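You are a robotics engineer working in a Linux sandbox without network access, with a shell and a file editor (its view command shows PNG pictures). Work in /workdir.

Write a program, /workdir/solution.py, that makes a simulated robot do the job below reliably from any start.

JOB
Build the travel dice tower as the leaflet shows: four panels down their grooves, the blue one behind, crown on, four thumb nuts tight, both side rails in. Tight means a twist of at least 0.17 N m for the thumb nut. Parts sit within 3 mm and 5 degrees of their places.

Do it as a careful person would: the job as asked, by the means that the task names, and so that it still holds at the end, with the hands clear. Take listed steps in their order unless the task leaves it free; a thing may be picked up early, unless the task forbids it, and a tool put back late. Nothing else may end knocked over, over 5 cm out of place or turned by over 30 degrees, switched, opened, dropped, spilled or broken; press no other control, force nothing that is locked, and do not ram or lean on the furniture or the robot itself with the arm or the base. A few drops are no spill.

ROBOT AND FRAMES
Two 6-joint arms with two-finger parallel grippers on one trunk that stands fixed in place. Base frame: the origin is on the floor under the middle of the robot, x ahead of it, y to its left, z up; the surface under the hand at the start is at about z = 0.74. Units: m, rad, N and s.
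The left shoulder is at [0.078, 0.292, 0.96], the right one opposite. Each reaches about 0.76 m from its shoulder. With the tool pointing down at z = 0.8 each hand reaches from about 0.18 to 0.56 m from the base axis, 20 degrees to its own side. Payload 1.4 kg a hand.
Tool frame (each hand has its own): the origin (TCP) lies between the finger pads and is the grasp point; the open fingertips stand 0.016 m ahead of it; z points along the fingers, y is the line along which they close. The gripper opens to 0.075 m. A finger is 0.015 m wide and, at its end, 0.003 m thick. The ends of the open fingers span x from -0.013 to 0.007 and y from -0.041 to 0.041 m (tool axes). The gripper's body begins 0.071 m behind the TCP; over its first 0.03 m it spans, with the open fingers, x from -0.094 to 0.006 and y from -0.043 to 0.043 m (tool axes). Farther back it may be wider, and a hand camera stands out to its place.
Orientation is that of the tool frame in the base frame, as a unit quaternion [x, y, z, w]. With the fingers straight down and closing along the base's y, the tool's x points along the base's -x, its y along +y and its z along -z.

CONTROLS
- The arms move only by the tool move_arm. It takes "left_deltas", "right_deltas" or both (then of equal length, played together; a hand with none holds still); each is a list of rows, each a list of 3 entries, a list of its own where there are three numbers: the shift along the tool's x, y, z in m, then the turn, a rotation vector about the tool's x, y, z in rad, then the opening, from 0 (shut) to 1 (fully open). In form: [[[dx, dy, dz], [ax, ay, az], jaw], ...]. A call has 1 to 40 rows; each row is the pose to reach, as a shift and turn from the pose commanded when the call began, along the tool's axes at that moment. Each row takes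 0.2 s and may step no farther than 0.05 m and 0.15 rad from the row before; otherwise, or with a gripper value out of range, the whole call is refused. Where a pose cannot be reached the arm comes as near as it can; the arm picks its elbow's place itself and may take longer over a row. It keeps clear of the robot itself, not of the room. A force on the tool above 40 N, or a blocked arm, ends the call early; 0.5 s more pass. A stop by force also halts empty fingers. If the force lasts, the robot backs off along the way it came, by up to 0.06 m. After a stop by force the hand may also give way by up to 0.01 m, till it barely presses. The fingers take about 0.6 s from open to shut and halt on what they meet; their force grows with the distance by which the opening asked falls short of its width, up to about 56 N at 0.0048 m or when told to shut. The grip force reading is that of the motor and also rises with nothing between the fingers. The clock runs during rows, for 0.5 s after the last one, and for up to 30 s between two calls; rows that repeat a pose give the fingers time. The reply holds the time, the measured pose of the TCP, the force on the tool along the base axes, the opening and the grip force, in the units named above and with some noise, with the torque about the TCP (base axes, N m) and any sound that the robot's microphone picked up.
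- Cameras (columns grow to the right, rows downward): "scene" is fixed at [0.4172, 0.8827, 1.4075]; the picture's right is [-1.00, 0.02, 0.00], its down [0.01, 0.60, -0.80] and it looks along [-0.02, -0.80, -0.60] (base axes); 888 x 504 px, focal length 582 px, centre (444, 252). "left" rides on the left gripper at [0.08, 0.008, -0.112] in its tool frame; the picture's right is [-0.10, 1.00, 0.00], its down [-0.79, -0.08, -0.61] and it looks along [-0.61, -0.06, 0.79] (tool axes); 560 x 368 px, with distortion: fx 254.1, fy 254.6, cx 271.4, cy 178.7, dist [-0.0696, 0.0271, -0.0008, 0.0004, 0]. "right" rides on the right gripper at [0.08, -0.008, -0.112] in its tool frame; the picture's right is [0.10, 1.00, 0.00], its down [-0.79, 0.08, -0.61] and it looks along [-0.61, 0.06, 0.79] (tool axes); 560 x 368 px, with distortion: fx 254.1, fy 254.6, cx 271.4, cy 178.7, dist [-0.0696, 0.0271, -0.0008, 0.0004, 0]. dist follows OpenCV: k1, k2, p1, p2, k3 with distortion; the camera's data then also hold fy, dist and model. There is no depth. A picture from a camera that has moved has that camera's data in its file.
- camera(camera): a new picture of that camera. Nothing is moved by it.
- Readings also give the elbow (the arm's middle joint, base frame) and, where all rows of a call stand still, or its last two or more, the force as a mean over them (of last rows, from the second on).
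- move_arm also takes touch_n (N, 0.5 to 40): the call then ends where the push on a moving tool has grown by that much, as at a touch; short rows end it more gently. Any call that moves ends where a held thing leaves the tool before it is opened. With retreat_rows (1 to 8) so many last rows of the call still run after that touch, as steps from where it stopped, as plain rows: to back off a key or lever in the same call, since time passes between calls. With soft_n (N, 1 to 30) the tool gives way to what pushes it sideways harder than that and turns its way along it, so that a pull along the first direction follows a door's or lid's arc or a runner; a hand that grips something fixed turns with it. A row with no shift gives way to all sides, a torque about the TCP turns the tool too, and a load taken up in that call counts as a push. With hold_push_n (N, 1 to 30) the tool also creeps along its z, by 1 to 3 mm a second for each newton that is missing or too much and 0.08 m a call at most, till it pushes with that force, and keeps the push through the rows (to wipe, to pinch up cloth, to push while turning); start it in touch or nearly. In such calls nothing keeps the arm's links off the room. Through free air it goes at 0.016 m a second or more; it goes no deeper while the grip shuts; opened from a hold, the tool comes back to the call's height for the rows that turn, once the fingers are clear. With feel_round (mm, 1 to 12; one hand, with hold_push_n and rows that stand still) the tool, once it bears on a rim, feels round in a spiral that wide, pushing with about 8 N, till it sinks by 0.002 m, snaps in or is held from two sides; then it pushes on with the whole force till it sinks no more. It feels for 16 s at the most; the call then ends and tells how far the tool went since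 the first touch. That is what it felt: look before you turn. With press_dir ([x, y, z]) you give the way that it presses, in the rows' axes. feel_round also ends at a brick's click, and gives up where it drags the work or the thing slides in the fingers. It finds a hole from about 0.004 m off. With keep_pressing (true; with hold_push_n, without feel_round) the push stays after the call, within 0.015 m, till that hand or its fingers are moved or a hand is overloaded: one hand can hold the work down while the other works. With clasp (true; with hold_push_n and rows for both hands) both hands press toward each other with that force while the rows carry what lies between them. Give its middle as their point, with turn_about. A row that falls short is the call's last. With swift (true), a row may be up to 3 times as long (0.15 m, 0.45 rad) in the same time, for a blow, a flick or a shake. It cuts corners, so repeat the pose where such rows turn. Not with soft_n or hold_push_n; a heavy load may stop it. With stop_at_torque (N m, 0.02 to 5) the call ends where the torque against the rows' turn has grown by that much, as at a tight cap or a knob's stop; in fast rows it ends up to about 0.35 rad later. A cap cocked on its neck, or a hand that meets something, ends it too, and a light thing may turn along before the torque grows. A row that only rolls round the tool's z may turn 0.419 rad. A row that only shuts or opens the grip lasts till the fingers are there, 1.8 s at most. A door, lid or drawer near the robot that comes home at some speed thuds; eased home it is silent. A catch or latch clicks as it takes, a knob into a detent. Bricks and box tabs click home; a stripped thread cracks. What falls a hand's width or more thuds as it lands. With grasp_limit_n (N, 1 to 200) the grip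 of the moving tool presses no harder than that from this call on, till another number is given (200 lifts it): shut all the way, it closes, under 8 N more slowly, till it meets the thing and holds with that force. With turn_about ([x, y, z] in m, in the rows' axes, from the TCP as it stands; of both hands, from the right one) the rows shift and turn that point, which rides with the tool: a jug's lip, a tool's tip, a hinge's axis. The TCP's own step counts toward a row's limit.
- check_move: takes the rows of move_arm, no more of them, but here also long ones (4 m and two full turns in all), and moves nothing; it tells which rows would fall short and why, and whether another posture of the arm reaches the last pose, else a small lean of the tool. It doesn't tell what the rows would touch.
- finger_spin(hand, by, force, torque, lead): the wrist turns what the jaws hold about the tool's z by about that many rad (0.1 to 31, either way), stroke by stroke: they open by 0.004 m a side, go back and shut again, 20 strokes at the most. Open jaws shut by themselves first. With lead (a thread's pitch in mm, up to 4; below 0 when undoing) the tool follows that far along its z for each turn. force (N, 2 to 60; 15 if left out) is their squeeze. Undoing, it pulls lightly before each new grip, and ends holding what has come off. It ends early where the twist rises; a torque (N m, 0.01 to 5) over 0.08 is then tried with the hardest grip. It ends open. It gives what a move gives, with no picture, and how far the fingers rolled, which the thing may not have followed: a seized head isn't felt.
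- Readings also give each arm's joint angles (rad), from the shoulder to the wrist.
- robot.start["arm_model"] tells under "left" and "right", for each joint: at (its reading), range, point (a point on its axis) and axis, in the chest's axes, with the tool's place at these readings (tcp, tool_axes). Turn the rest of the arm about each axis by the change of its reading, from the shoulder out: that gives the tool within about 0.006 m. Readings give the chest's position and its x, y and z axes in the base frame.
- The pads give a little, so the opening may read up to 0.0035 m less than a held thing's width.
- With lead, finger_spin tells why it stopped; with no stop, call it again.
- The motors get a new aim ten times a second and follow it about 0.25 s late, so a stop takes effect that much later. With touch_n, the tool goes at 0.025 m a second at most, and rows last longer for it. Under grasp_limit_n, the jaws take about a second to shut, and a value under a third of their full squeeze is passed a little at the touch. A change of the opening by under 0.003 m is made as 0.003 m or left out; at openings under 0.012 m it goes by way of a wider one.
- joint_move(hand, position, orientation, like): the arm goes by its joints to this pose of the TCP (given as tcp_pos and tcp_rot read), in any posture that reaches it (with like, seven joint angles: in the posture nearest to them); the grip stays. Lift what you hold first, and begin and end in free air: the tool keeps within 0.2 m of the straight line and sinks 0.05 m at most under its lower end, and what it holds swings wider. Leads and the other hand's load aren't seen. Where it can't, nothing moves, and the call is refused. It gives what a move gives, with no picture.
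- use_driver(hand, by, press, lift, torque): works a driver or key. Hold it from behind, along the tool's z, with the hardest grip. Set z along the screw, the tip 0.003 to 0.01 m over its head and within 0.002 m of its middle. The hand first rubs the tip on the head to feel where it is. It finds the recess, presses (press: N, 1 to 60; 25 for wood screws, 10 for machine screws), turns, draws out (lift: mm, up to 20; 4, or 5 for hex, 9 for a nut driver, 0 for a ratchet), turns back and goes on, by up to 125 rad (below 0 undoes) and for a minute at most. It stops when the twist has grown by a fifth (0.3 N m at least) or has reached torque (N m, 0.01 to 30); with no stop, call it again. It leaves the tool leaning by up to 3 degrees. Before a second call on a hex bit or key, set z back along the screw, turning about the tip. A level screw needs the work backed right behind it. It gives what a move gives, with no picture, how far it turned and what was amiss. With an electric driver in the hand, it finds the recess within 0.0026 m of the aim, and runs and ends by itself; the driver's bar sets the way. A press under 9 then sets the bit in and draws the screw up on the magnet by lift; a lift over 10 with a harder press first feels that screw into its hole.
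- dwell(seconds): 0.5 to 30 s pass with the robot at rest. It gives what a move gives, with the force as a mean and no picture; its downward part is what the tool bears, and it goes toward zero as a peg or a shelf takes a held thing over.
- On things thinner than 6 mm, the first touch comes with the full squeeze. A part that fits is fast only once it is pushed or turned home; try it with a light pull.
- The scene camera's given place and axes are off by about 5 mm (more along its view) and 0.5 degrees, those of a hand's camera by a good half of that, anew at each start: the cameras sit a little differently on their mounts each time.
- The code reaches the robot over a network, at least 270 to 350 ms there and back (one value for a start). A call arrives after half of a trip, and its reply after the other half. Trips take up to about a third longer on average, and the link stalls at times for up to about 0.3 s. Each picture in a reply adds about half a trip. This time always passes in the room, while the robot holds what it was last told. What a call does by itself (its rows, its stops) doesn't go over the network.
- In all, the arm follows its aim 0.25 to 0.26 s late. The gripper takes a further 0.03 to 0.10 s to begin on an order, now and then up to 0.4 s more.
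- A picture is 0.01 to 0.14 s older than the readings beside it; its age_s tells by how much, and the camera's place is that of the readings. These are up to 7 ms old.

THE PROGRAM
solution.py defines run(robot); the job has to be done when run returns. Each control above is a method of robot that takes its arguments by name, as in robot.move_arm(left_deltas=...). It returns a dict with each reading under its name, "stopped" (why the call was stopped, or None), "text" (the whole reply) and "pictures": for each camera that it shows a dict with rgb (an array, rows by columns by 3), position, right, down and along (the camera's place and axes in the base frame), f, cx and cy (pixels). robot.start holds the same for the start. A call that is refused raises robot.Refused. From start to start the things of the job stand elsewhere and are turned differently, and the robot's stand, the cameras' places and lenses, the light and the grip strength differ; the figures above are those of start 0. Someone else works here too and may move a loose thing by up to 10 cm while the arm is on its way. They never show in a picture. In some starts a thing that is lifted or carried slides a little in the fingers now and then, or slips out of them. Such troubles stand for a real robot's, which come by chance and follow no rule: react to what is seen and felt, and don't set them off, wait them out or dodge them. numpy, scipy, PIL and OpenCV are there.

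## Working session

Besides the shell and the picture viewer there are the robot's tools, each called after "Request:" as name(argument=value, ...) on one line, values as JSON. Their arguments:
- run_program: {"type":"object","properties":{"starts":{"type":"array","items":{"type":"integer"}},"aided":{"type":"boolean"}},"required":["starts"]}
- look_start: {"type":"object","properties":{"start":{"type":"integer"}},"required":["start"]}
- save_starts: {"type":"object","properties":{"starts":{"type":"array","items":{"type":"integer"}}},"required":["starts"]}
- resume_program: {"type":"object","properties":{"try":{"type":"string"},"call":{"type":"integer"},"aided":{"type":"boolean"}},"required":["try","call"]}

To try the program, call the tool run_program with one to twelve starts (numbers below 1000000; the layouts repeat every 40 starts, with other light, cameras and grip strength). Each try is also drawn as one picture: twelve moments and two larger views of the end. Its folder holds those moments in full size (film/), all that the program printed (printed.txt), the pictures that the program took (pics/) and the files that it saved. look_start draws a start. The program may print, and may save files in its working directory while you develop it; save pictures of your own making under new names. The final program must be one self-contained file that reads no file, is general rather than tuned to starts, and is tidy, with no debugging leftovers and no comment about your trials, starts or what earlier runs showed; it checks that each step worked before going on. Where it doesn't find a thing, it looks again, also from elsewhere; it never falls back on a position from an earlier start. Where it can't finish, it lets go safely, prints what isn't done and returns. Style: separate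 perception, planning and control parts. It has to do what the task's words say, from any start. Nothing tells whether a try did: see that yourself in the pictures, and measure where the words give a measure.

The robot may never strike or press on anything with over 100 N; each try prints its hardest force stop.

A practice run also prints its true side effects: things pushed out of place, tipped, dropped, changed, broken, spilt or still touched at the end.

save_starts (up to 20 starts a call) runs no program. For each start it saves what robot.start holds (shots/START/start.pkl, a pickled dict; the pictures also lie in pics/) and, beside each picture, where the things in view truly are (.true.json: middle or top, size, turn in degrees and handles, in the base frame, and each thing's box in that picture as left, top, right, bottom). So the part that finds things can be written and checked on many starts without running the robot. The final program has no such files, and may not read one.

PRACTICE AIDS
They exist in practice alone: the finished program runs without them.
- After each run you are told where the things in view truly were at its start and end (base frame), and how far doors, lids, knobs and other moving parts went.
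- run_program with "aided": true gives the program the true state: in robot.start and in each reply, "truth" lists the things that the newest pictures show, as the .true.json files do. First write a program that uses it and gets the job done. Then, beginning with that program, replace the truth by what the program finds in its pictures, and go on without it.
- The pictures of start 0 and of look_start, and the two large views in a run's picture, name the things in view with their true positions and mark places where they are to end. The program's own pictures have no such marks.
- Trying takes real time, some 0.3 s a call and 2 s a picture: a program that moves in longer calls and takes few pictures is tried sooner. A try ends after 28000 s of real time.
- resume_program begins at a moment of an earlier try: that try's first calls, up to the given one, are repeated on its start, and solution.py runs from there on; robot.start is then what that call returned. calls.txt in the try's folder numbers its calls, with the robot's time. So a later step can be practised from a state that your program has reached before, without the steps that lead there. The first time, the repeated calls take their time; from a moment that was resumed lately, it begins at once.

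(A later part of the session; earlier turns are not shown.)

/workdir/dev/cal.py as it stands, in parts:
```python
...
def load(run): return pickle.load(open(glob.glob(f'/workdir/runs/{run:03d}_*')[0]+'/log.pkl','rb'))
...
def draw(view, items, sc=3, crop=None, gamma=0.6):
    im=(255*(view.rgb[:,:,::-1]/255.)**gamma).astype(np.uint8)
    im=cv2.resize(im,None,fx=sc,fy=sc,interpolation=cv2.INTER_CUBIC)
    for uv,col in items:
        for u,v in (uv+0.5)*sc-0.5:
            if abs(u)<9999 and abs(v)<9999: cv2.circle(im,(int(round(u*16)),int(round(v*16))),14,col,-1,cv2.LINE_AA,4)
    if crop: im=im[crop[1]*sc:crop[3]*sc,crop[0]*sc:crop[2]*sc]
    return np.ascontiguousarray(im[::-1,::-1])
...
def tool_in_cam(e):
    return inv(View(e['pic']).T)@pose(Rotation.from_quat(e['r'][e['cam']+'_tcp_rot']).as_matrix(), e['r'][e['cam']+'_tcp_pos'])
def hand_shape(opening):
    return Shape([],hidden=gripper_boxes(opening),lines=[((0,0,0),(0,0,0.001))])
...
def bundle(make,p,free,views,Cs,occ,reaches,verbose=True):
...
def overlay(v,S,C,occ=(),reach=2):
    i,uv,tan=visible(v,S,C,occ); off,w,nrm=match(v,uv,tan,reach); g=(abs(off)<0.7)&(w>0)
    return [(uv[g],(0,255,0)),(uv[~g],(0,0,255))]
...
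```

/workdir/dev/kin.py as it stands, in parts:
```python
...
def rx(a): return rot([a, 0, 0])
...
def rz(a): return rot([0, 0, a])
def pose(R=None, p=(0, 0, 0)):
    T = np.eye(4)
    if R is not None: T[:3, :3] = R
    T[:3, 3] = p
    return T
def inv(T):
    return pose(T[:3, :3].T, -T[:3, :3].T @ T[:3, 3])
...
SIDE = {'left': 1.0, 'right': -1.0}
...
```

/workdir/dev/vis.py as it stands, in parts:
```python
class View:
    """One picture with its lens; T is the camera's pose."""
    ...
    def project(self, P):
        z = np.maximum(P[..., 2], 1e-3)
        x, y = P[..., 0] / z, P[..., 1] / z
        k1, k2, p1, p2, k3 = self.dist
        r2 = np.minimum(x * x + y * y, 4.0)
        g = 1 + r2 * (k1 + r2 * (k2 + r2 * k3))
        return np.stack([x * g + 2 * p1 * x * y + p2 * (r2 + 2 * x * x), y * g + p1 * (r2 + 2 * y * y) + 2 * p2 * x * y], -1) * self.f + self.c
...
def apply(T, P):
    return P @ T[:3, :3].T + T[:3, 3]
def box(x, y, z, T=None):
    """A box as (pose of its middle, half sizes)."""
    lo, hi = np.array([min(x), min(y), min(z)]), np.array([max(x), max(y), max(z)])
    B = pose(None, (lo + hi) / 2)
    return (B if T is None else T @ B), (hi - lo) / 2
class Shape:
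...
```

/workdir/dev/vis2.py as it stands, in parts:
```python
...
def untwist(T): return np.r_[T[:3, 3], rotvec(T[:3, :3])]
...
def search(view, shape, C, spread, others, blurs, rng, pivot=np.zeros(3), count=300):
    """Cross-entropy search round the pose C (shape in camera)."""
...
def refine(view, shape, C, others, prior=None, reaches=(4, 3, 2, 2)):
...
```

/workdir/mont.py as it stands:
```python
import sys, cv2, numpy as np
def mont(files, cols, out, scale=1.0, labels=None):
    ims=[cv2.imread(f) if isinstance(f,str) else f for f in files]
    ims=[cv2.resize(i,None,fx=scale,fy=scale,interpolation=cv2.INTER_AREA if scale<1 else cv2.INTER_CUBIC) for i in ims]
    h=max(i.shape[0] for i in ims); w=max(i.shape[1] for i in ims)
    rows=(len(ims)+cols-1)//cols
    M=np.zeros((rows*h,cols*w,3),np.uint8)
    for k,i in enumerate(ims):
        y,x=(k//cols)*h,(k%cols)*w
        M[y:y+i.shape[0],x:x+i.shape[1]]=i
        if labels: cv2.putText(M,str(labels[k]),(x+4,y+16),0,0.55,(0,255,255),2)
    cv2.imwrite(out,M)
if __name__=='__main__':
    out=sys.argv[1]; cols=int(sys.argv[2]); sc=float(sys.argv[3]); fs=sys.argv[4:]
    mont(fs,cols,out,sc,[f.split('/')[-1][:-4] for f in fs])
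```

```bash
cd /workdir; sed 's/  */ /g' runs/007*/printed.txt | head -110 | cut -c1-100
```

```text
arr [ 0. -0. 0.] [-1. -0.1 -1.2] [1. 3. 5.] [3.4, -1.7, 2.0] 3.7
dwell [ 0. -0. 0.] [-1.2 -0.4 -1.4] [2. 3. 6.] [1.7, -1.5, 0.0] 5.5
dwell [ 0. -0. 0.] [-1.2 -0.4 -1.4] [2. 3. 6.] [0.2, -0.4, -0.5] 7.3
same [0. 0. 0.] [-1.2 -0.4 -1.4] [2. 3. 6.] [0.1, -0.3, 0.1] 8.3
same [0. 0. 0.] [-1.2 -0.4 -1.4] [2. 3. 6.] [-0.3, -0.9, 0.5] 9.4
ax0 [0.4 0. 0. ] [-1. 0.1 -1.4] [3. 3. 4.] [-0.5, -0.1, 0.6] 10.4
ax0 [0.8 0. 0. ] [-1. 0.1 -1.4] [3. 3. 4.] [0.6, -1.2, -0.3] 11.4
ax0 [1.2 0. 0. ] [-0.3 -0.3 -0.3] [2. 1. 6.] [-2.0, 1.7, -1.3] 12.4
ax0 [1.6 0. 0. ] [-0.3 -0.3 -0.2] [2. 1. 6.] [-1.9, 0.0, -0.8] 13.4
ax0 [2. 0. 0.] [-0.3 -0.3 -0.2] [2. 1. 6.] [-0.6, 0.1, -0.3] 14.4
ax0 [2.4 0. 0. ] [ 1.2 -0.2 0.3] [ 1. -1. -2.] [-1.1, 0.7, -0.8] 15.3
ax0 [2.8 0. 0. ] [ 1.2 -0.2 0.3] [ 1. -1. -2.] [-0.6, 0.8, -0.3] 16.3
ax0 [3.2 0. 0. ] [ 1.2 -0.2 0.3] [ 1. -1. -2.] [-1.1, 0.5, -0.9] 17.3
ax0 [3.6 0. 0. ] [ 2. 1. -0.4] [ 2. 3. -2.] [-2.1, 1.5, -0.9] 18.3
ax0 [4. 0. 0.] [ 2. 0.9 -0.3] [ 2. 1. -3.] [-1.4, 0.3, -0.5] 19.3
ax0 [3.6 0. 0. ] [2.1 0.7 0.6] [ 2. 1. -3.] [-0.4, -0.2, -0.4] 20.3
ax0 [3.2 0. 0. ] [2.2 0.8 0.6] [ 2. 1. -3.] [-0.9, -0.5, -0.5] 21.3
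ax0 [2.8 0. 0. ] [2.2 0.8 0.6] [ 2. 1. -3.] [-1.0, 0.2, 0.0] 22.3
ax0 [2.4 0. 0. ] [2.1 0.7 0.7] [ 2. 1. -3.] [0.6, 0.0, -0.1] 23.3
ax0 [2. 0. 0.] [2.1 0.2 0.4] [ 1. -1. -2.] [-0.6, -0.3, 0.1] 24.2
ax0 [1.6 0. 0. ] [1.9 0.2 0.6] [ 1. -1. -2.] [1.7, -0.2, 0.3] 25.2
ax0 [1.2 0. 0. ] [ 1.2 0.4 -1. ] [ 2. 3. -2.] [1.4, 0.0, 0.4] 26.2
ax0 [0.8 0. 0. ] [ 1.1 0.4 -0.8] [ 2. 3. -2.] [1.1, -1.1, 0.6] 27.2
ax0 [0.4 0. 0. ] [ 1.1 0.4 -0.8] [ 2. 3. -2.] [1.2, 0.0, 0.3] 28.2
ax0 [0. 0. 0.] [ 0.8 -0.1 -0.7] [ 2. 3. -2.] [3.1, -1.4, 1.6] 29.2
ax1 [0. 0.4 0. ] [ 0.8 -0.1 -0.9] [ 2. 3. -2.] [1.7, -0.4, 1.0] 30.2
ax1 [0. 0.8 0. ] [ 0.9 0.3 -0.9] [ 2. 3. -2.] [1.8, -0.8, 0.0] 31.2
ax1 [0. 1.2 0. ] [ 0.9 1. -0.9] [ 2. 3. -2.] [1.2, -0.3, -0.9] 32.2
ax1 [0. 1.6 0. ] [ 0.4 1.7 -1.3] [ 4. 5. -2.] [1.7, -1.1, 0.8] 33.1
ax1 [0. 2. 0.] [ 0.4 1.7 -1.3] [ 4. 5. -2.] [0.3, -1.2, 0.2] 34.1
ax1 [0. 2.4 0. ] [ 0.4 1.7 -1.3] [ 4. 5. -2.] [1.6, -0.6, 0.6] 35.1
ax1 [0. 2.8 0. ] [-0.6 2.3 -1.6] [ 6. 4. -2.] [0.9, -0.4, 1.8] 36.1
ax1 [0. 3.2 0. ] [-0.5 3.2 -2. ] [ 6. 4. -2.] [1.7, -0.8, -0.2] 37.1
ax1 [0. 3.6 0. ] [-0.2 3.5 -1.9] [ 6. 4. -2.] [0.8, -0.6, 0.8] 38.1
ax1 [0. 4. 0.] [-0.2 3.5 -1.9] [ 6. 4. -2.] [1.0, -0.7, -0.2] 39.0
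ax1 [0. 3.6 0. ] [-0.1 3.4 -1.9] [ 6. 4. -2.] [0.0, 0.5, -0.2] 40.0
ax1 [0. 3.2 0. ] [-0.1 3.3 -1.7] [ 4. 5. -2.] [0.1, -0.3, -0.6] 41.0
ax1 [0. 2.8 0. ] [ 0.1 3. -1. ] [ 4. 3. -2.] [-0.3, -0.1, -0.8] 42.0
ax1 [0. 2.4 0. ] [-0.4 2.8 -0.7] [ 5. 5. -4.] [-1.1, -0.2, 0.0] 43.0
ax1 [0. 2. 0.] [-0.3 2.7 -0.7] [ 5. 5. -4.] [-0.5, 0.4, -0.1] 44.0
ax1 [0. 1.6 0. ] [-0.4 2.3 -0.7] [ 5. 5. -4.] [-0.4, -0.3, 0.3] 45.0
ax1 [0. 1.2 0. ] [-0.4 2.3 -0.7] [ 5. 5. -4.] [0.1, -0.7, 0.3] 46.0
ax1 [0. 0.8 0. ] [-0.9 1.4 -0.8] [ 5. 5. -4.] [-0.3, 0.7, 0.0] 47.0
ax1 [0. 0.4 0. ] [-0.9 1.5 -0.8] [ 3. 5. -4.] [0.2, -0.4, 0.0] 47.9
ax1 [0. 0. 0.] [-0.9 1.4 -0.7] [ 3. 5. -4.] [0.1, 0.0, -0.3] 48.9
ax2 [0. 0. 0.4] [-0.5 0.4 0.2] [ 2. 1. -4.] [-1.7, 0.2, -0.7] 49.9
ax2 [0. 0. 0.8] [-0.5 0.4 0.2] [ 2. 1. -4.] [-0.4, 0.4, -0.2] 50.9
ax2 [0. 0. 1.2] [-0.3 0.4 0.9] [ 2. 1. -4.] [-2.2, 1.0, -1.2] 52.0
ax2 [0. 0. 1.6] [-0.3 0.3 1.8] [ 2. -1. -4.] [-1.0, 1.3, -0.7] 52.9
ax2 [0. 0. 2.] [-0.3 0.3 1.7] [ 2. -1. -4.] [-0.9, -0.2, -1.0] 53.9
ax2 [0. 0. 2.4] [-0.4 0.9 1.7] [ 2. 1. -3.] [-0.8, 0.9, -0.6] 55.0
ax2 [0. 0. 2.8] [0.5 0.4 4. ] [ 1. -1. -2.] [-1.1, 1.0, -0.4] 56.0
ax2 [0. 0. 3.2] [0.5 0.5 4.2] [ 1. -1. -2.] [1.9, -0.6, -0.9] 57.0
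ax2 [0. 0. 3.6] [0.5 0. 4.5] [ 1. -1. -2.] [-1.2, 0.1, -0.9] 58.0
ax2 [0. 0. 4.] [0.5 0. 4.5] [ 1. -1. -2.] [-0.9, 1.0, -0.6] 58.9
ax2 [0. 0. 3.6] [0.6 0. 4.5] [ 1. -1. -2.] [-0.3, -0.1, 0.4] 59.9
ax2 [0. 0. 3.2] [0.6 0. 4.5] [ 1. -1. -2.] [-0.5, 0.5, -0.4] 60.9
ax2 [0. 0. 2.8] [0.7 0.2 4.5] [ 1. -1. -2.] [-0.4, 0.1, -0.1] 61.9
ax2 [0. 0. 2.4] [0.8 0.2 4.4] [-1. -3. -1.] [2.0, -1.5, 1.6] 62.9
ax2 [0. 0. 2.] [ 0.7 -0.1 4.4] [-1. -3. -3.] [0.2, 0.7, -0.5] 63.9
ax2 [0. 0. 1.6] [-0.1 -0.5 3.2] [-1. -1. -3.] [0.0, 0.8, 0.7] 64.9
ax2 [0. 0. 1.2] [ 0.2 -0.2 2.9] [-1. -1. -3.] [-0.6, 0.1, 0.4] 65.9
ax2 [0. 0. 0.8] [ 0.2 -0.2 2.9] [-1. -1. -3.] [0.7, 0.5, 0.2] 66.9
ax2 [0. 0. 0.4] [0.3 0.2 1.2] [-1. -1. -1.] [0.4, 0.7, 0.5] 67.9
ax2 [0. 0. 0.] [0.3 0.3 0.6] [-1. -1. -1.] [1.5, -0.4, 0.9] 68.9
down [ 0. 0. -8.] [ 0.4 0.2 -7.5] [ 1. -1. 2.] [2.4, -1.3, 1.6] 71.5
up [0. 0. 0.] [ 0.2 0.2 -2.4] [ 1. -1. 2.] [-0.8, 0.6, 0.4] 72.9
down [ 0. 0. -8.] [ 0.1 -0.6 -7.3] [ 1. -1. 2.] [0.3, -1.4, 0.8] 75.4
up [0. 0. 0.] [-0.4 0. -0.9] [ 1. 1. -0.] [-1.5, -0.4, -0.7] 76.8
down [ 0. 0. -8.] [ 0.1 0.4 -7.9] [ 1. 1. -0.] [0.4, -1.2, 0.2] 79.4
up [0. 0. 0.] [-0.1 0.2 -2.5] [ 1. 1. -0.] [-0.1, -0.5, 0.1] 80.8
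down [ 0. 0. -8.] [-0.1 0.4 -8.5] [1. 1. 2.] [0.6, -0.7, 2.4] 83.4
up [0. 0. 0.] [-0.2 0.6 -1.1] [ 1. 1. -0.] [-1.0, 0.2, -0.3] 84.8
down [ 0. 0. -8.] [-0.1 0.4 -7.7] [ 1. 1. -0.] [0.3, -0.4, -0.5] 87.4
up [0. 0. 0.] [-0.4 0.4 -2.3] [ 2. 3. -0.] [-0.6, 0.1, -0.3] 88.8
down [ 0. 0. -8.] [-0.2 0.2 -8.5] [ 1. 1. -0.] [-0.5, 0.0, 1.2] 91.4
up [0. 0. 0.] [-0.3 0. -1.9] [ 1. -1. -0.] [-0.3, 1.0, -0.9] 92.8
95.85184025764465
over [ 0. 0. 20.] [-0.5 -0.3 22.3] [-3. -6. 1.] [0.8, -1.5, 0.9] 96.9
press [ 0. 0. 12.] [-0.6 -0.6 14.6] [-0. -5. 1.] [-0.6, 0.3, 0.7] 98.3
press [ 0. 0. 10.] [-1.4 -0.1 11.5] [1. 2. 2.] [-0.8, 0.1, 0.1] 99.7
press [0. 0. 8.] [-1. -0.2 10.7] [ 0. -0. 2.] [0.0, 0.4, 0.8] 101.1
press [0. 0. 6.] [-1.2 -0.3 7.4] [ 1. 3. -0.] [-1.3, 0.6, -0.6] 102.5
press [0. 0. 4.] [-0.3 -0.6 6.1] [ 1. -0. -0.] [-1.8, 1.8, 0.4] 103.9
press [0. 0. 2.] [ 0. -0.9 4.2] [-2. -2. -1.] [-0.8, 0.5, 0.8] 105.3
press [0. 0. 0.] [ 0.9 -0.6 2.8] [-2. -4. -1.] [0.1, 0.0, 1.5] 106.8
press [ 0. 0. -2.] [ 1.1 -1.1 2. ] [-2. -6. -1.] [0.8, 0.2, 1.2] 108.4
press [ 0. 0. -4.] [ 1.1 -1.1 1.9] [-2. -6. -1.] [-2.0, 0.9, 1.9] 109.7
press [ 0. 0. -6.] [ 1.1 -1. 1.8] [-2. -4. -1.] [-2.4, 0.5, 3.4] 111.1
press [ 0. 0. -8.] [ 1.2 -1. 1.7] [-2. -4. -1.] [-2.3, 0.0, 3.3] 112.5
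press [ 0. 0. -10.] [ 1.2 -0.9 1.6] [-4. -4. -1.] [-2.6, 1.6, 4.4] 113.9
press [ 0. 0. -12.] [ 1.1 -1.1 1.6] [-4. -4. -1.] [-1.0, 0.4, 5.0] 115.3
press [ 0. 0. -14.] [ 1.2 -1.1 1.4] [-4. -4. -1.] [-2.0, 0.4, 5.7] 116.8
press [ 0. 0. -16.] [ 1.1 -1.3 1.4] [-4. -4. -1.] [-0.8, 0.4, 6.8] 118.2
press [ 0. 0. -14.] [ 1. -1.3 1.4] [-4. -4. -1.] [-1.5, 0.6, 5.3] 119.5
press [ 0. 0. -10.] [ 1.2 -1.1 1.7] [-4. -4. -1.] [-1.5, 0.5, 4.1] 121.0
press [ 0. 0. -6.] [ 1.1 -1.3 1.8] [-4. -4. -1.] [-0.3, -0.6, 3.5] 122.3
press [ 0. 0. -2.] [ 1. -1.2 2. ] [-4. -4. -1.] [0.8, -0.6, 1.3] 123.7
press [0. 0. 2.] [ 0.4 -0.9 2.3] [-2. -4. -1.] [-0.9, 1.0, 0.0] 125.1
press [0. 0. 6.] [-1.3 -0.5 2.2] [ 2. 3. -2.] [0.0, -0.6, -0.3] 126.5
press [ 0. 0. 10.] [-2.2 0.1 6. ] [ 2. 9. -2.] [0.7, -1.0, -0.6] 127.9
over [ 0. 0. 20.] [-2. 1.1 15.9] [ 2. 7. -0.] [3.9, -2.1, -2.8] 128.9
STOP stopped in row 2 (left hand): the force on the tool changed by as much as was asked; the comman
touch [-1.6 -0.8 16.7] [-1.6 -0.8 16.7] [ 2. 5. -2.] [0.5, 0.0, 0.3] 130.1
clock: 130.1
left_tcp_pos: [0.4984, 0.0892, 0.7717]
left_tcp_rot: [0.149, 0.978, -0.022, 0.145]
left_force: [0.5, 0.0, 0.3]
left_ft_torque: [0.01, 0.01, 0.0]
left_grip_width: 0.0
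```

```bash
cd /workdir
cat >> dev/cal.py <<'E'
def panel_boxes(T,H,rz_=None,p=None):
    B=[box((-p['pw'],p['pw']),(-p['pt'],p['pt']),(0,H),T)]
    if rz_ is not None:
        ang=math.atan2(p['rd'],p['rl']); ln=math.hypot(p['rd'],p['rl'])
        B.append(box((-p['rw'],p['rw']),(-ln,0.001),(-p['rt'],0),T@pose(rx(ang),(0,-p['pt'],rz_))))
    return B
def make_stand(p,keep):
    B=[box((-.115,.115),(-p['sw'],p['sw']),(0,p['sh']))]; lines=[]
    for n,x,y,H,r in (('y',-1,p['y0'],.102,p['zy']),('c',1,p['y0'],.134,None),('b',-1,p['y1'],.134,None),('r',1,p['y1'],.134,p['zr'])):
        if n!='c': B+=panel_boxes(pose(rx(p['t'+n]*10),(x*p['sx'],y+p['d'+n],.008)),H,r,p)
        else:
            c=[(x*p['sx']+a*p['ql'],y+b*p['qw'],p['sh']) for a,b in((1,1),(1,-1),(-1,-1),(-1,1))]
            lines+=[(c[i],c[i-1]) for i in range(4)]
    return Shape(B,0.003,lines,keep=keep)
def make_tray(p,keep):
    a,b,w,h,f=p['ta'],p['tb'],p['tw'],p['th'],p['tf']
    B=[box((-a,a),(-b,b),(0,f))]+[box((s*a,s*(a-w)),(-b,b),(f,h)) for s in(-1,1)]+[box((w-a,a-w),(s*b,s*(b-w)),(f,h)) for s in(-1,1)]
    T=pose(None,(p['cx'],p['cy'],0.006)); o,i=.059,p['ci']; Z=(0,p['ch'])
    B+=[box((s*o,s*i),(-o,o),Z,T) for s in(-1,1)]+[box((-i,i),(s*o,s*i),Z,T) for s in(-1,1)]
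    rings=[((p['cx']+s*p['ca'],p['cy']+t*p['ca'],0.006+p['ch']),p['cr'],12) for s in(-1,1) for t in(-1,1)]
    rods=[]
    for x in (p['nx0'],p['nx1']):
        for y in (p['ny0'],p['ny1']):
            rings+=[((x,y,.006+p['nh']),p['nr'],24),((x,y,.006+p['nh']),p['ni'],12)]
    for s in(-1,1): B.append(box((s*p['lx']-p['ll'],s*p['lx']+p['ll']),(p['ly']-p['lw'],p['ly']+p['lw']),(.006,.006+p['lh'])))
    return Shape(B,0.003,(),rings,keep=keep)
E
cat > dev/t.py <<'E'
exec(open('/workdir/dev/cal.py').read())
L=load(5); rng=np.random.default_rng(0)
def init(V,S,T,occ,sp=1):
    Cs=[]
    for v,o in zip(V,occ):
        res=[]
        for k in range(3):
            C1,sc=search(v,S,inv(v.T)@T,np.array([.012,.012,.006,.03,.03,.04])*(sp if o else 0.4),o,[6,6,4,4,3,3,2,2,1.5],rng,np.array([0,0,.03]))
            res.append(refine(v,S,C1,o))
        b=max(res,key=lambda a:a[2]); Cs.append(b[0]); print(round(b[2],2),end=' ')
    return Cs
p=dict(pw=.0395,pt=.0025,rd=.028,rl=.047,rw=.033,rt=.004,sw=.085,sh=.026,y0=-.03,y1=.055,zy=.048,zr=.114,sx=.058,ty=.003,tb=0,tr=.003,dy=0,db=0,dr=0,ql=.041,qw=.0035)
V=[View(L[i]['pic']) for i in (22,23,24)]; occ=[[(hand_shape(0.075),tool_in_cam(L[i]))] for i in (22,23,24)]
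Cs=init(V,make_stand(p,None),pose(rz(np.radians(-91)),[.316,.238,.74]),occ)
import json
for s in (10,12,15,0,2):
    d=pickle.load(open(f'/workdir/shots/{s}/start.pkl','rb')); t=[x for x in json.load(open(f'/workdir/shots/{s}/pics/000_scene.true.json'))['things'] if x['name']=='panel stand'][0]
    V.append(View(d['pictures']['scene'])); occ.append([])
    Cs+=init(V[-1:],make_stand(p,None),pose(rz(np.radians(t['yaw'])),t['centre'][:2]+[.74]),[[]])
free=[k for k in p if k not in('db',)]
p,Cs=bundle(make_stand,p,free,V,Cs,occ,[(8,0),(8,0),(6,0),(4,0),(4,0),(3,0),(3,0),(2,0),(2,0),(2,0)])
S=make_stand(p,None)
ims=[draw(V[k],overlay(V[k],S,Cs[k],occ[k]),2,(100,0,450,270)) for k in (0,1)]+[draw(V[3],overlay(V[3],S,Cs[3],[]),2,(100,234,450,504))[::-1,::-1]]
p=dict(ta=.14,tb=.1075,tw=.005,th=.013,tf=.006,cx=-.052,cy=.022,ci=.032,ch=.012,ca=.045,cr=.0037,nx0=.047,nx1=.103,ny0=.003,ny1=.061,nh=.015,nr=.0118,ni=.0033,lx=.063,ll=.048,ly=-.07,lw=.005,lh=.03)
idx=(6,7,8,9,10,11)
V=[View(L[i]['pic']) for i in idx]; occ=[[(hand_shape(0.075),tool_in_cam(L[i]))] for i in idx]
Cs=init(V,make_tray(p,None),pose(rz(np.radians(-85)),[.344,-.314,.74]),occ)
p,Cs=bundle(make_tray,p,[k for k in p if k not in('cx','cy')],V,Cs,occ,[(6,0),(4,0),(4,0),(3,0),(3,0),(2,0),(2,0),(2,0)])
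S=make_tray(p,None)
ims+=[draw(V[k],overlay(V[k],S,Cs[k],occ[k]),2,(100,0,450,270)) for k in (0,2,4)]
mont(ims,3,'/workdir/v/m.png',0.9)
E
python3 dev/t.py
```

```text
0.74 0.72 0.71 0.81 0.63 0.71 0.76 0.83 rms 0.162 inl 0.87 pw=39.07(0.02) pt=2.40(0.01) rd=21.10(0.08) rl=48.37(0.04) rw=32.68(0.02) rt=0.01(0.04) sw=85.21(0.03) sh=25.16(0.03) y0=-30.27(0.04) y1=55.30(0.06) zy=44.20(0.07) zr=107.51(0.07) sx=58.14(0.02) ty=3.37(0.07) tb=0.55(0.06) tr=3.94(0.07) dy=0.75(0.06) dr=1.04(0.09) ql=40.44(0.12) qw=2.72(0.03)
0.66 0.78 0.76 0.8 0.84 0.75 rms 0.17 inl 0.94 ta=140.12(0.04) tb=107.61(0.03) tw=5.69(0.02) th=12.33(0.04) tf=5.85(0.05) ci=31.04(0.02) ch=11.57(0.04) ca=45.06(0.03) cr=3.23(0.03) nx0=47.06(0.03) nx1=103.14(0.04) ny0=3.02(0.04) ny1=61.01(0.05) nh=14.84(0.06) nr=11.66(0.02) ni=2.95(0.02) lx=63.31(0.05) ll=47.49(0.04) ly=-70.05(0.03) lw=4.85(0.01) lh=29.23(0.07)
```

View /workdir/v/m.png

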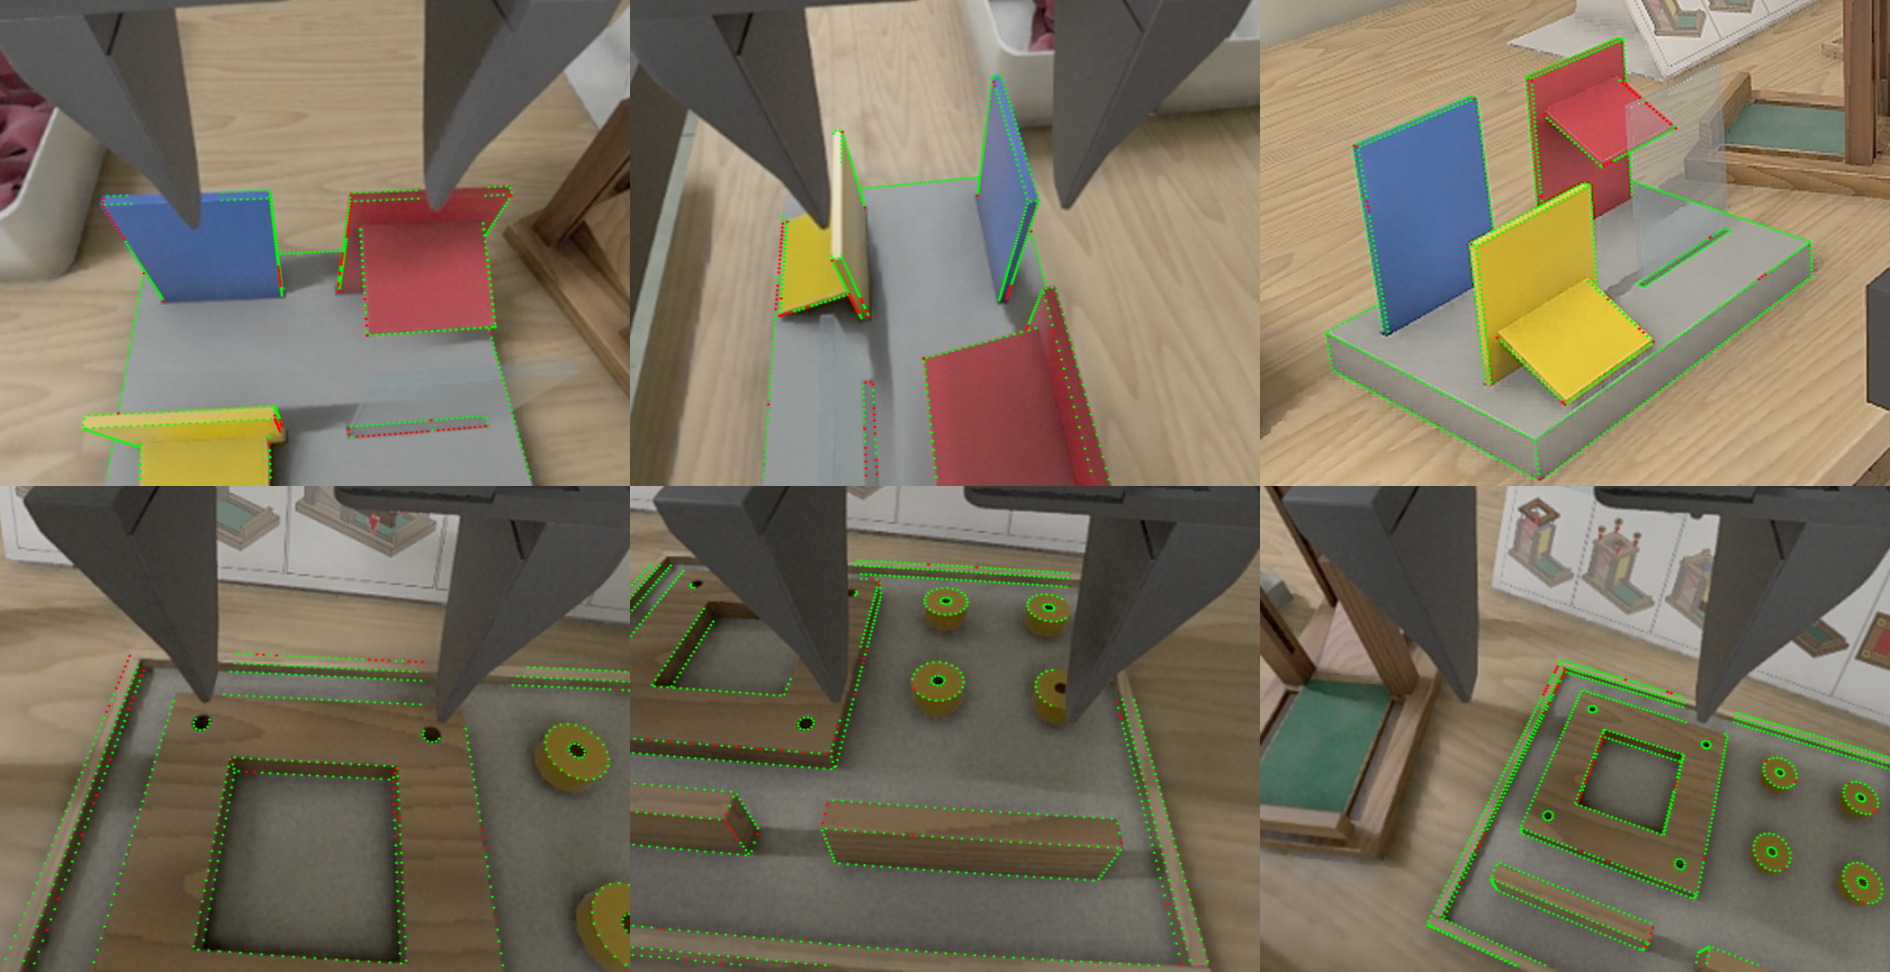

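```bash
cd /workdir
cat > dev/t.py <<'E'
exec(open('/workdir/dev/cal.py').read())
acc={}
for s in range(40):
    d=pickle.load(open(f'/workdir/shots/{s}/start.pkl','rb'))
    for h in SIDE:
        v=View(d['pictures'][h]); C=tool_in_cam(dict(pic=d['pictures'][h],cam=h,r=d))
        if s<5: print(h,untwist(inv(C)),v.f,v.c,v.dist)
        for sg in (-1,1):
            X,Z=np.meshgrid(np.arange(-0.11,0.03,1/5000),np.arange(-0.08,0.03,1/5000))
            uv=v.project(apply(C,np.stack([X,0*X+sg*0.0375,Z],-1))).astype(np.float32)
            acc.setdefault((h,sg),[]).append(cv2.remap(v.tone[:,:,::-1].copy(),uv[...,0],uv[...,1],cv2.INTER_LINEAR))
ims=[]
for k,a in acc.items():
    im=np.clip(np.median(a,0)*330,0,255).astype(np.uint8)
    for x in range(-100,30,10):
        cv2.putText(im,str(x),((x+110)*5-10,12),0,0.35,(0,0,255))
        for z in range(-70,30,10): cv2.circle(im,((x+110)*5,(z+80)*5),1,(0,0,255),-1); cv2.putText(im,str(z),(0,(z+80)*5),0,0.35,(0,0,255))
    ims.append(im)
mont(ims,2,'/workdir/v/m.png',1,list(acc))
E
python3 dev/t.py
```

```text
left [ 0.0809  0.0087 -0.1108 -0.4969 -0.5459  1.6032] [254.1 254.6] [270.9 178.2] [-0.0696  0.0271 -0.0008  0.0004  0.    ]
right [ 0.08   -0.008  -0.1121 -0.5348 -0.4829  1.4171] [254.1 254.6] [270.9 178.2] [-0.0696  0.0271 -0.0008  0.0004  0.    ]
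left [ 0.0812  0.0078 -0.1108 -0.4953 -0.5471  1.6031] [254.1 254.6] [270.9 178.2] [-0.0696  0.0271 -0.0008  0.0004  0.    ]
right [ 0.08   -0.0078 -0.112  -0.5334 -0.4836  1.4143] [254.1 254.6] [270.9 178.2] [-0.0696  0.0271 -0.0008  0.0004  0.    ]
left [ 0.0809  0.0091 -0.1107 -0.4953 -0.5471  1.6018] [254.1 254.6] [270.9 178.2] [-0.0696  0.0271 -0.0008  0.0004  0.    ]
right [ 0.0802 -0.0077 -0.1124 -0.534  -0.4841  1.4162] [254.1 254.6] [270.9 178.2] [-0.0696  0.0271 -0.0008  0.0004  0.    ]
left [ 0.0811  0.0087 -0.1106 -0.4957 -0.5468  1.6016] [254.1 254.6] [270.9 178.2] [-0.0696  0.0271 -0.0008  0.0004  0.    ]
right [ 0.0803 -0.0079 -0.1118 -0.5314 -0.4848  1.4141] [254.1 254.6] [270.9 178.2] [-0.0696  0.0271 -0.0008  0.0004  0.    ]
left [ 0.0807  0.008  -0.1107 -0.4971 -0.5498  1.6034] [254.1 254.6] [270.9 178.2] [-0.0696  0.0271 -0.0008  0.0004  0.    ]
right [ 0.0798 -0.0079 -0.1116 -0.5347 -0.4845  1.4173] [254.1 254.6] [270.9 178.2] [-0.0696  0.0271 -0.0008  0.0004  0.    ]
```

View /workdir/v/m.png

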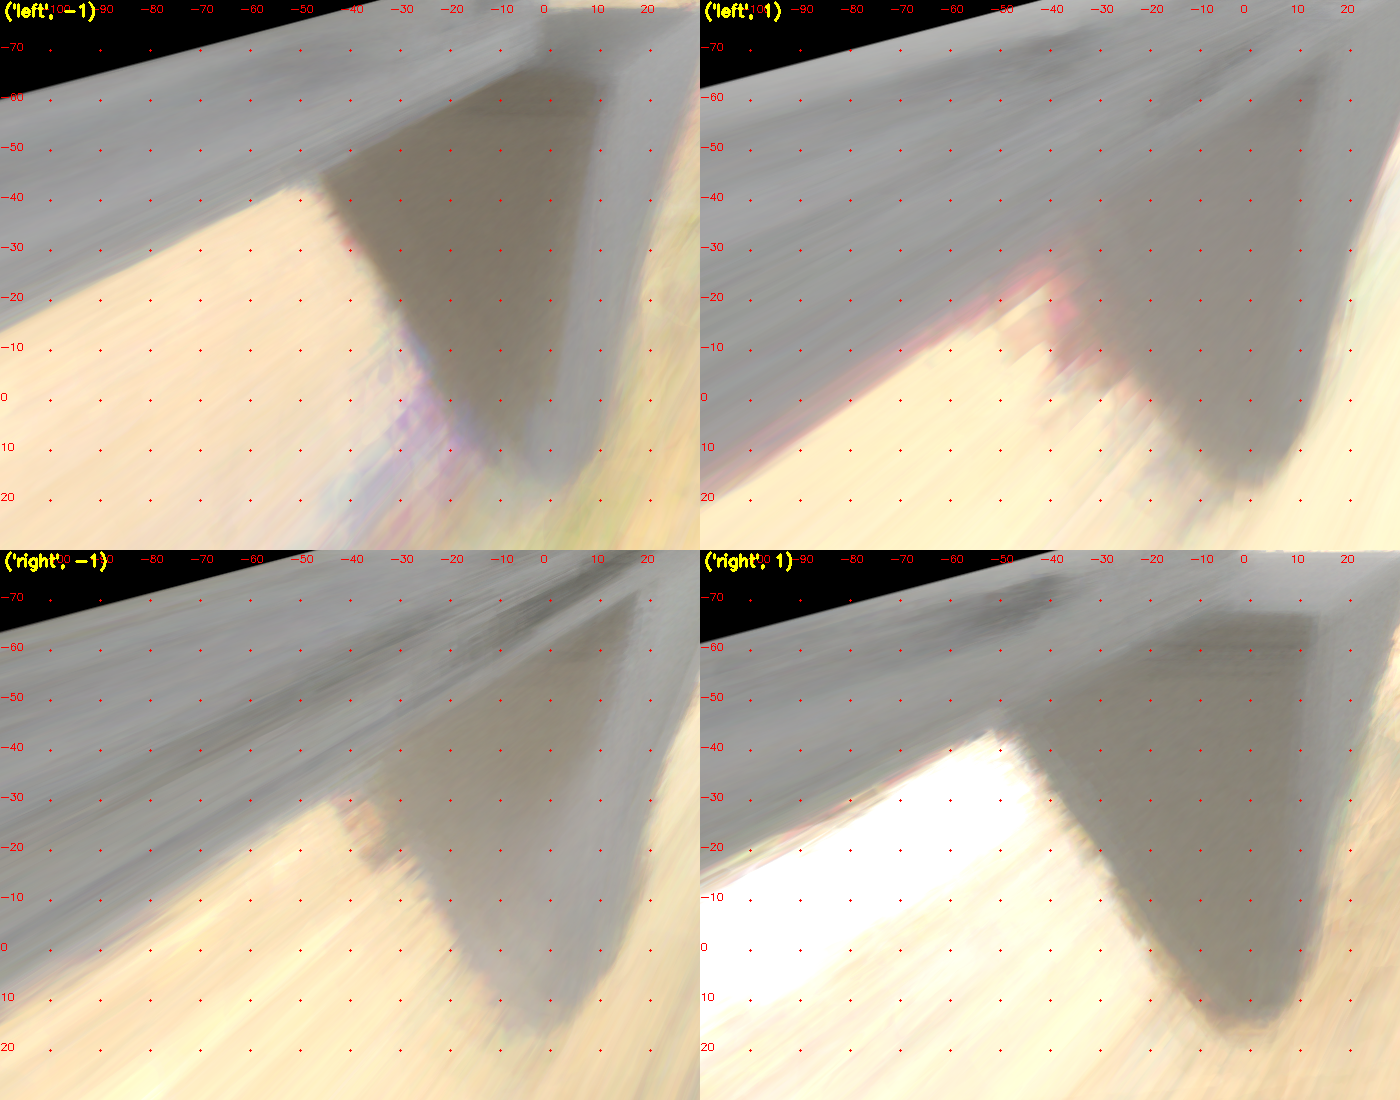

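```bash
cd /workdir && cat > dev/t.py <<'E'
exec(open('/workdir/dev/cal.py').read())
L=load(6)
def make_fing(p,keep):
    lines=[]
    for s in(-1,1):
        y=.0375
        back=[(p['b0'],y,.0135),(p['b1'],y,0),(p['b2'],y,-.02),(p['b3'],y,-.036)]
        outer=[(.002,y+p['o0'],.013),(.001,y+p['o1'],0),(0,y+p['o2'],-.012)]
        front=[(p['f0'],y,.008),(p['f1'],y,-.055)]
        tip=[(-.005,y+.0005,p['t']),(.001,y+.002,p['t'])]
        for c in (back,outer,front,tip):
            c=np.array(c)*[1,s,1]; lines+=list(zip(c,c[1:]))
    return Shape([],0.0012,lines,keep=keep,clear=True)
p=dict(b0=-.008,b1=-.018,b2=-.031,b3=-.042,o0=.004,o1=.009,o2=.014,f0=.004,f1=.012,t=.016)
V=[];C0=[]
for h,rg in(('left',range(22)),('right',range(46,68))):
    pic=dict(L[rg[0]]['pic']); pic['rgb']=np.mean([L[i]['pic']['rgb'] for i in rg],0).astype(np.uint8); V.append(View(pic)); C0.append(tool_in_cam(L[rg[0]]))
pri=np.diag([1/.002**2]*3+[1/.004**2]*3)*0.3
def fitm(v,S,C):
    # prior is about the camera: express in tool twist
    Ci=inv(C); A=np.block([[C[:3,:3],np.cross(C[:3,3],C[:3,:3].T).T],[np.zeros((3,3)),C[:3,:3]]])
    best=None
    for k in range(3):
        C1,_=search(v,S,C,np.array([.002,.002,.002,.002,.002,.002]),[],[4,3,3,2,2,1.5],rng)
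        r=refine(v,S,C1,[],A.T@pri@A,(3,2,2))
        if best is None or r[2]>best[2]: best=r
    return best
rng=np.random.default_rng(0)
S=make_fing(p,None); Cs=[fitm(v,S,C)[0] for v,C in zip(V,C0)]
mont([draw(v,overlay(v,S,C),5,(160,110,400,260)) for v,C in zip(V,Cs)],1,'/workdir/v/m.png',0.8)
E
python3 dev/t.py
```

```text
(no output)
```

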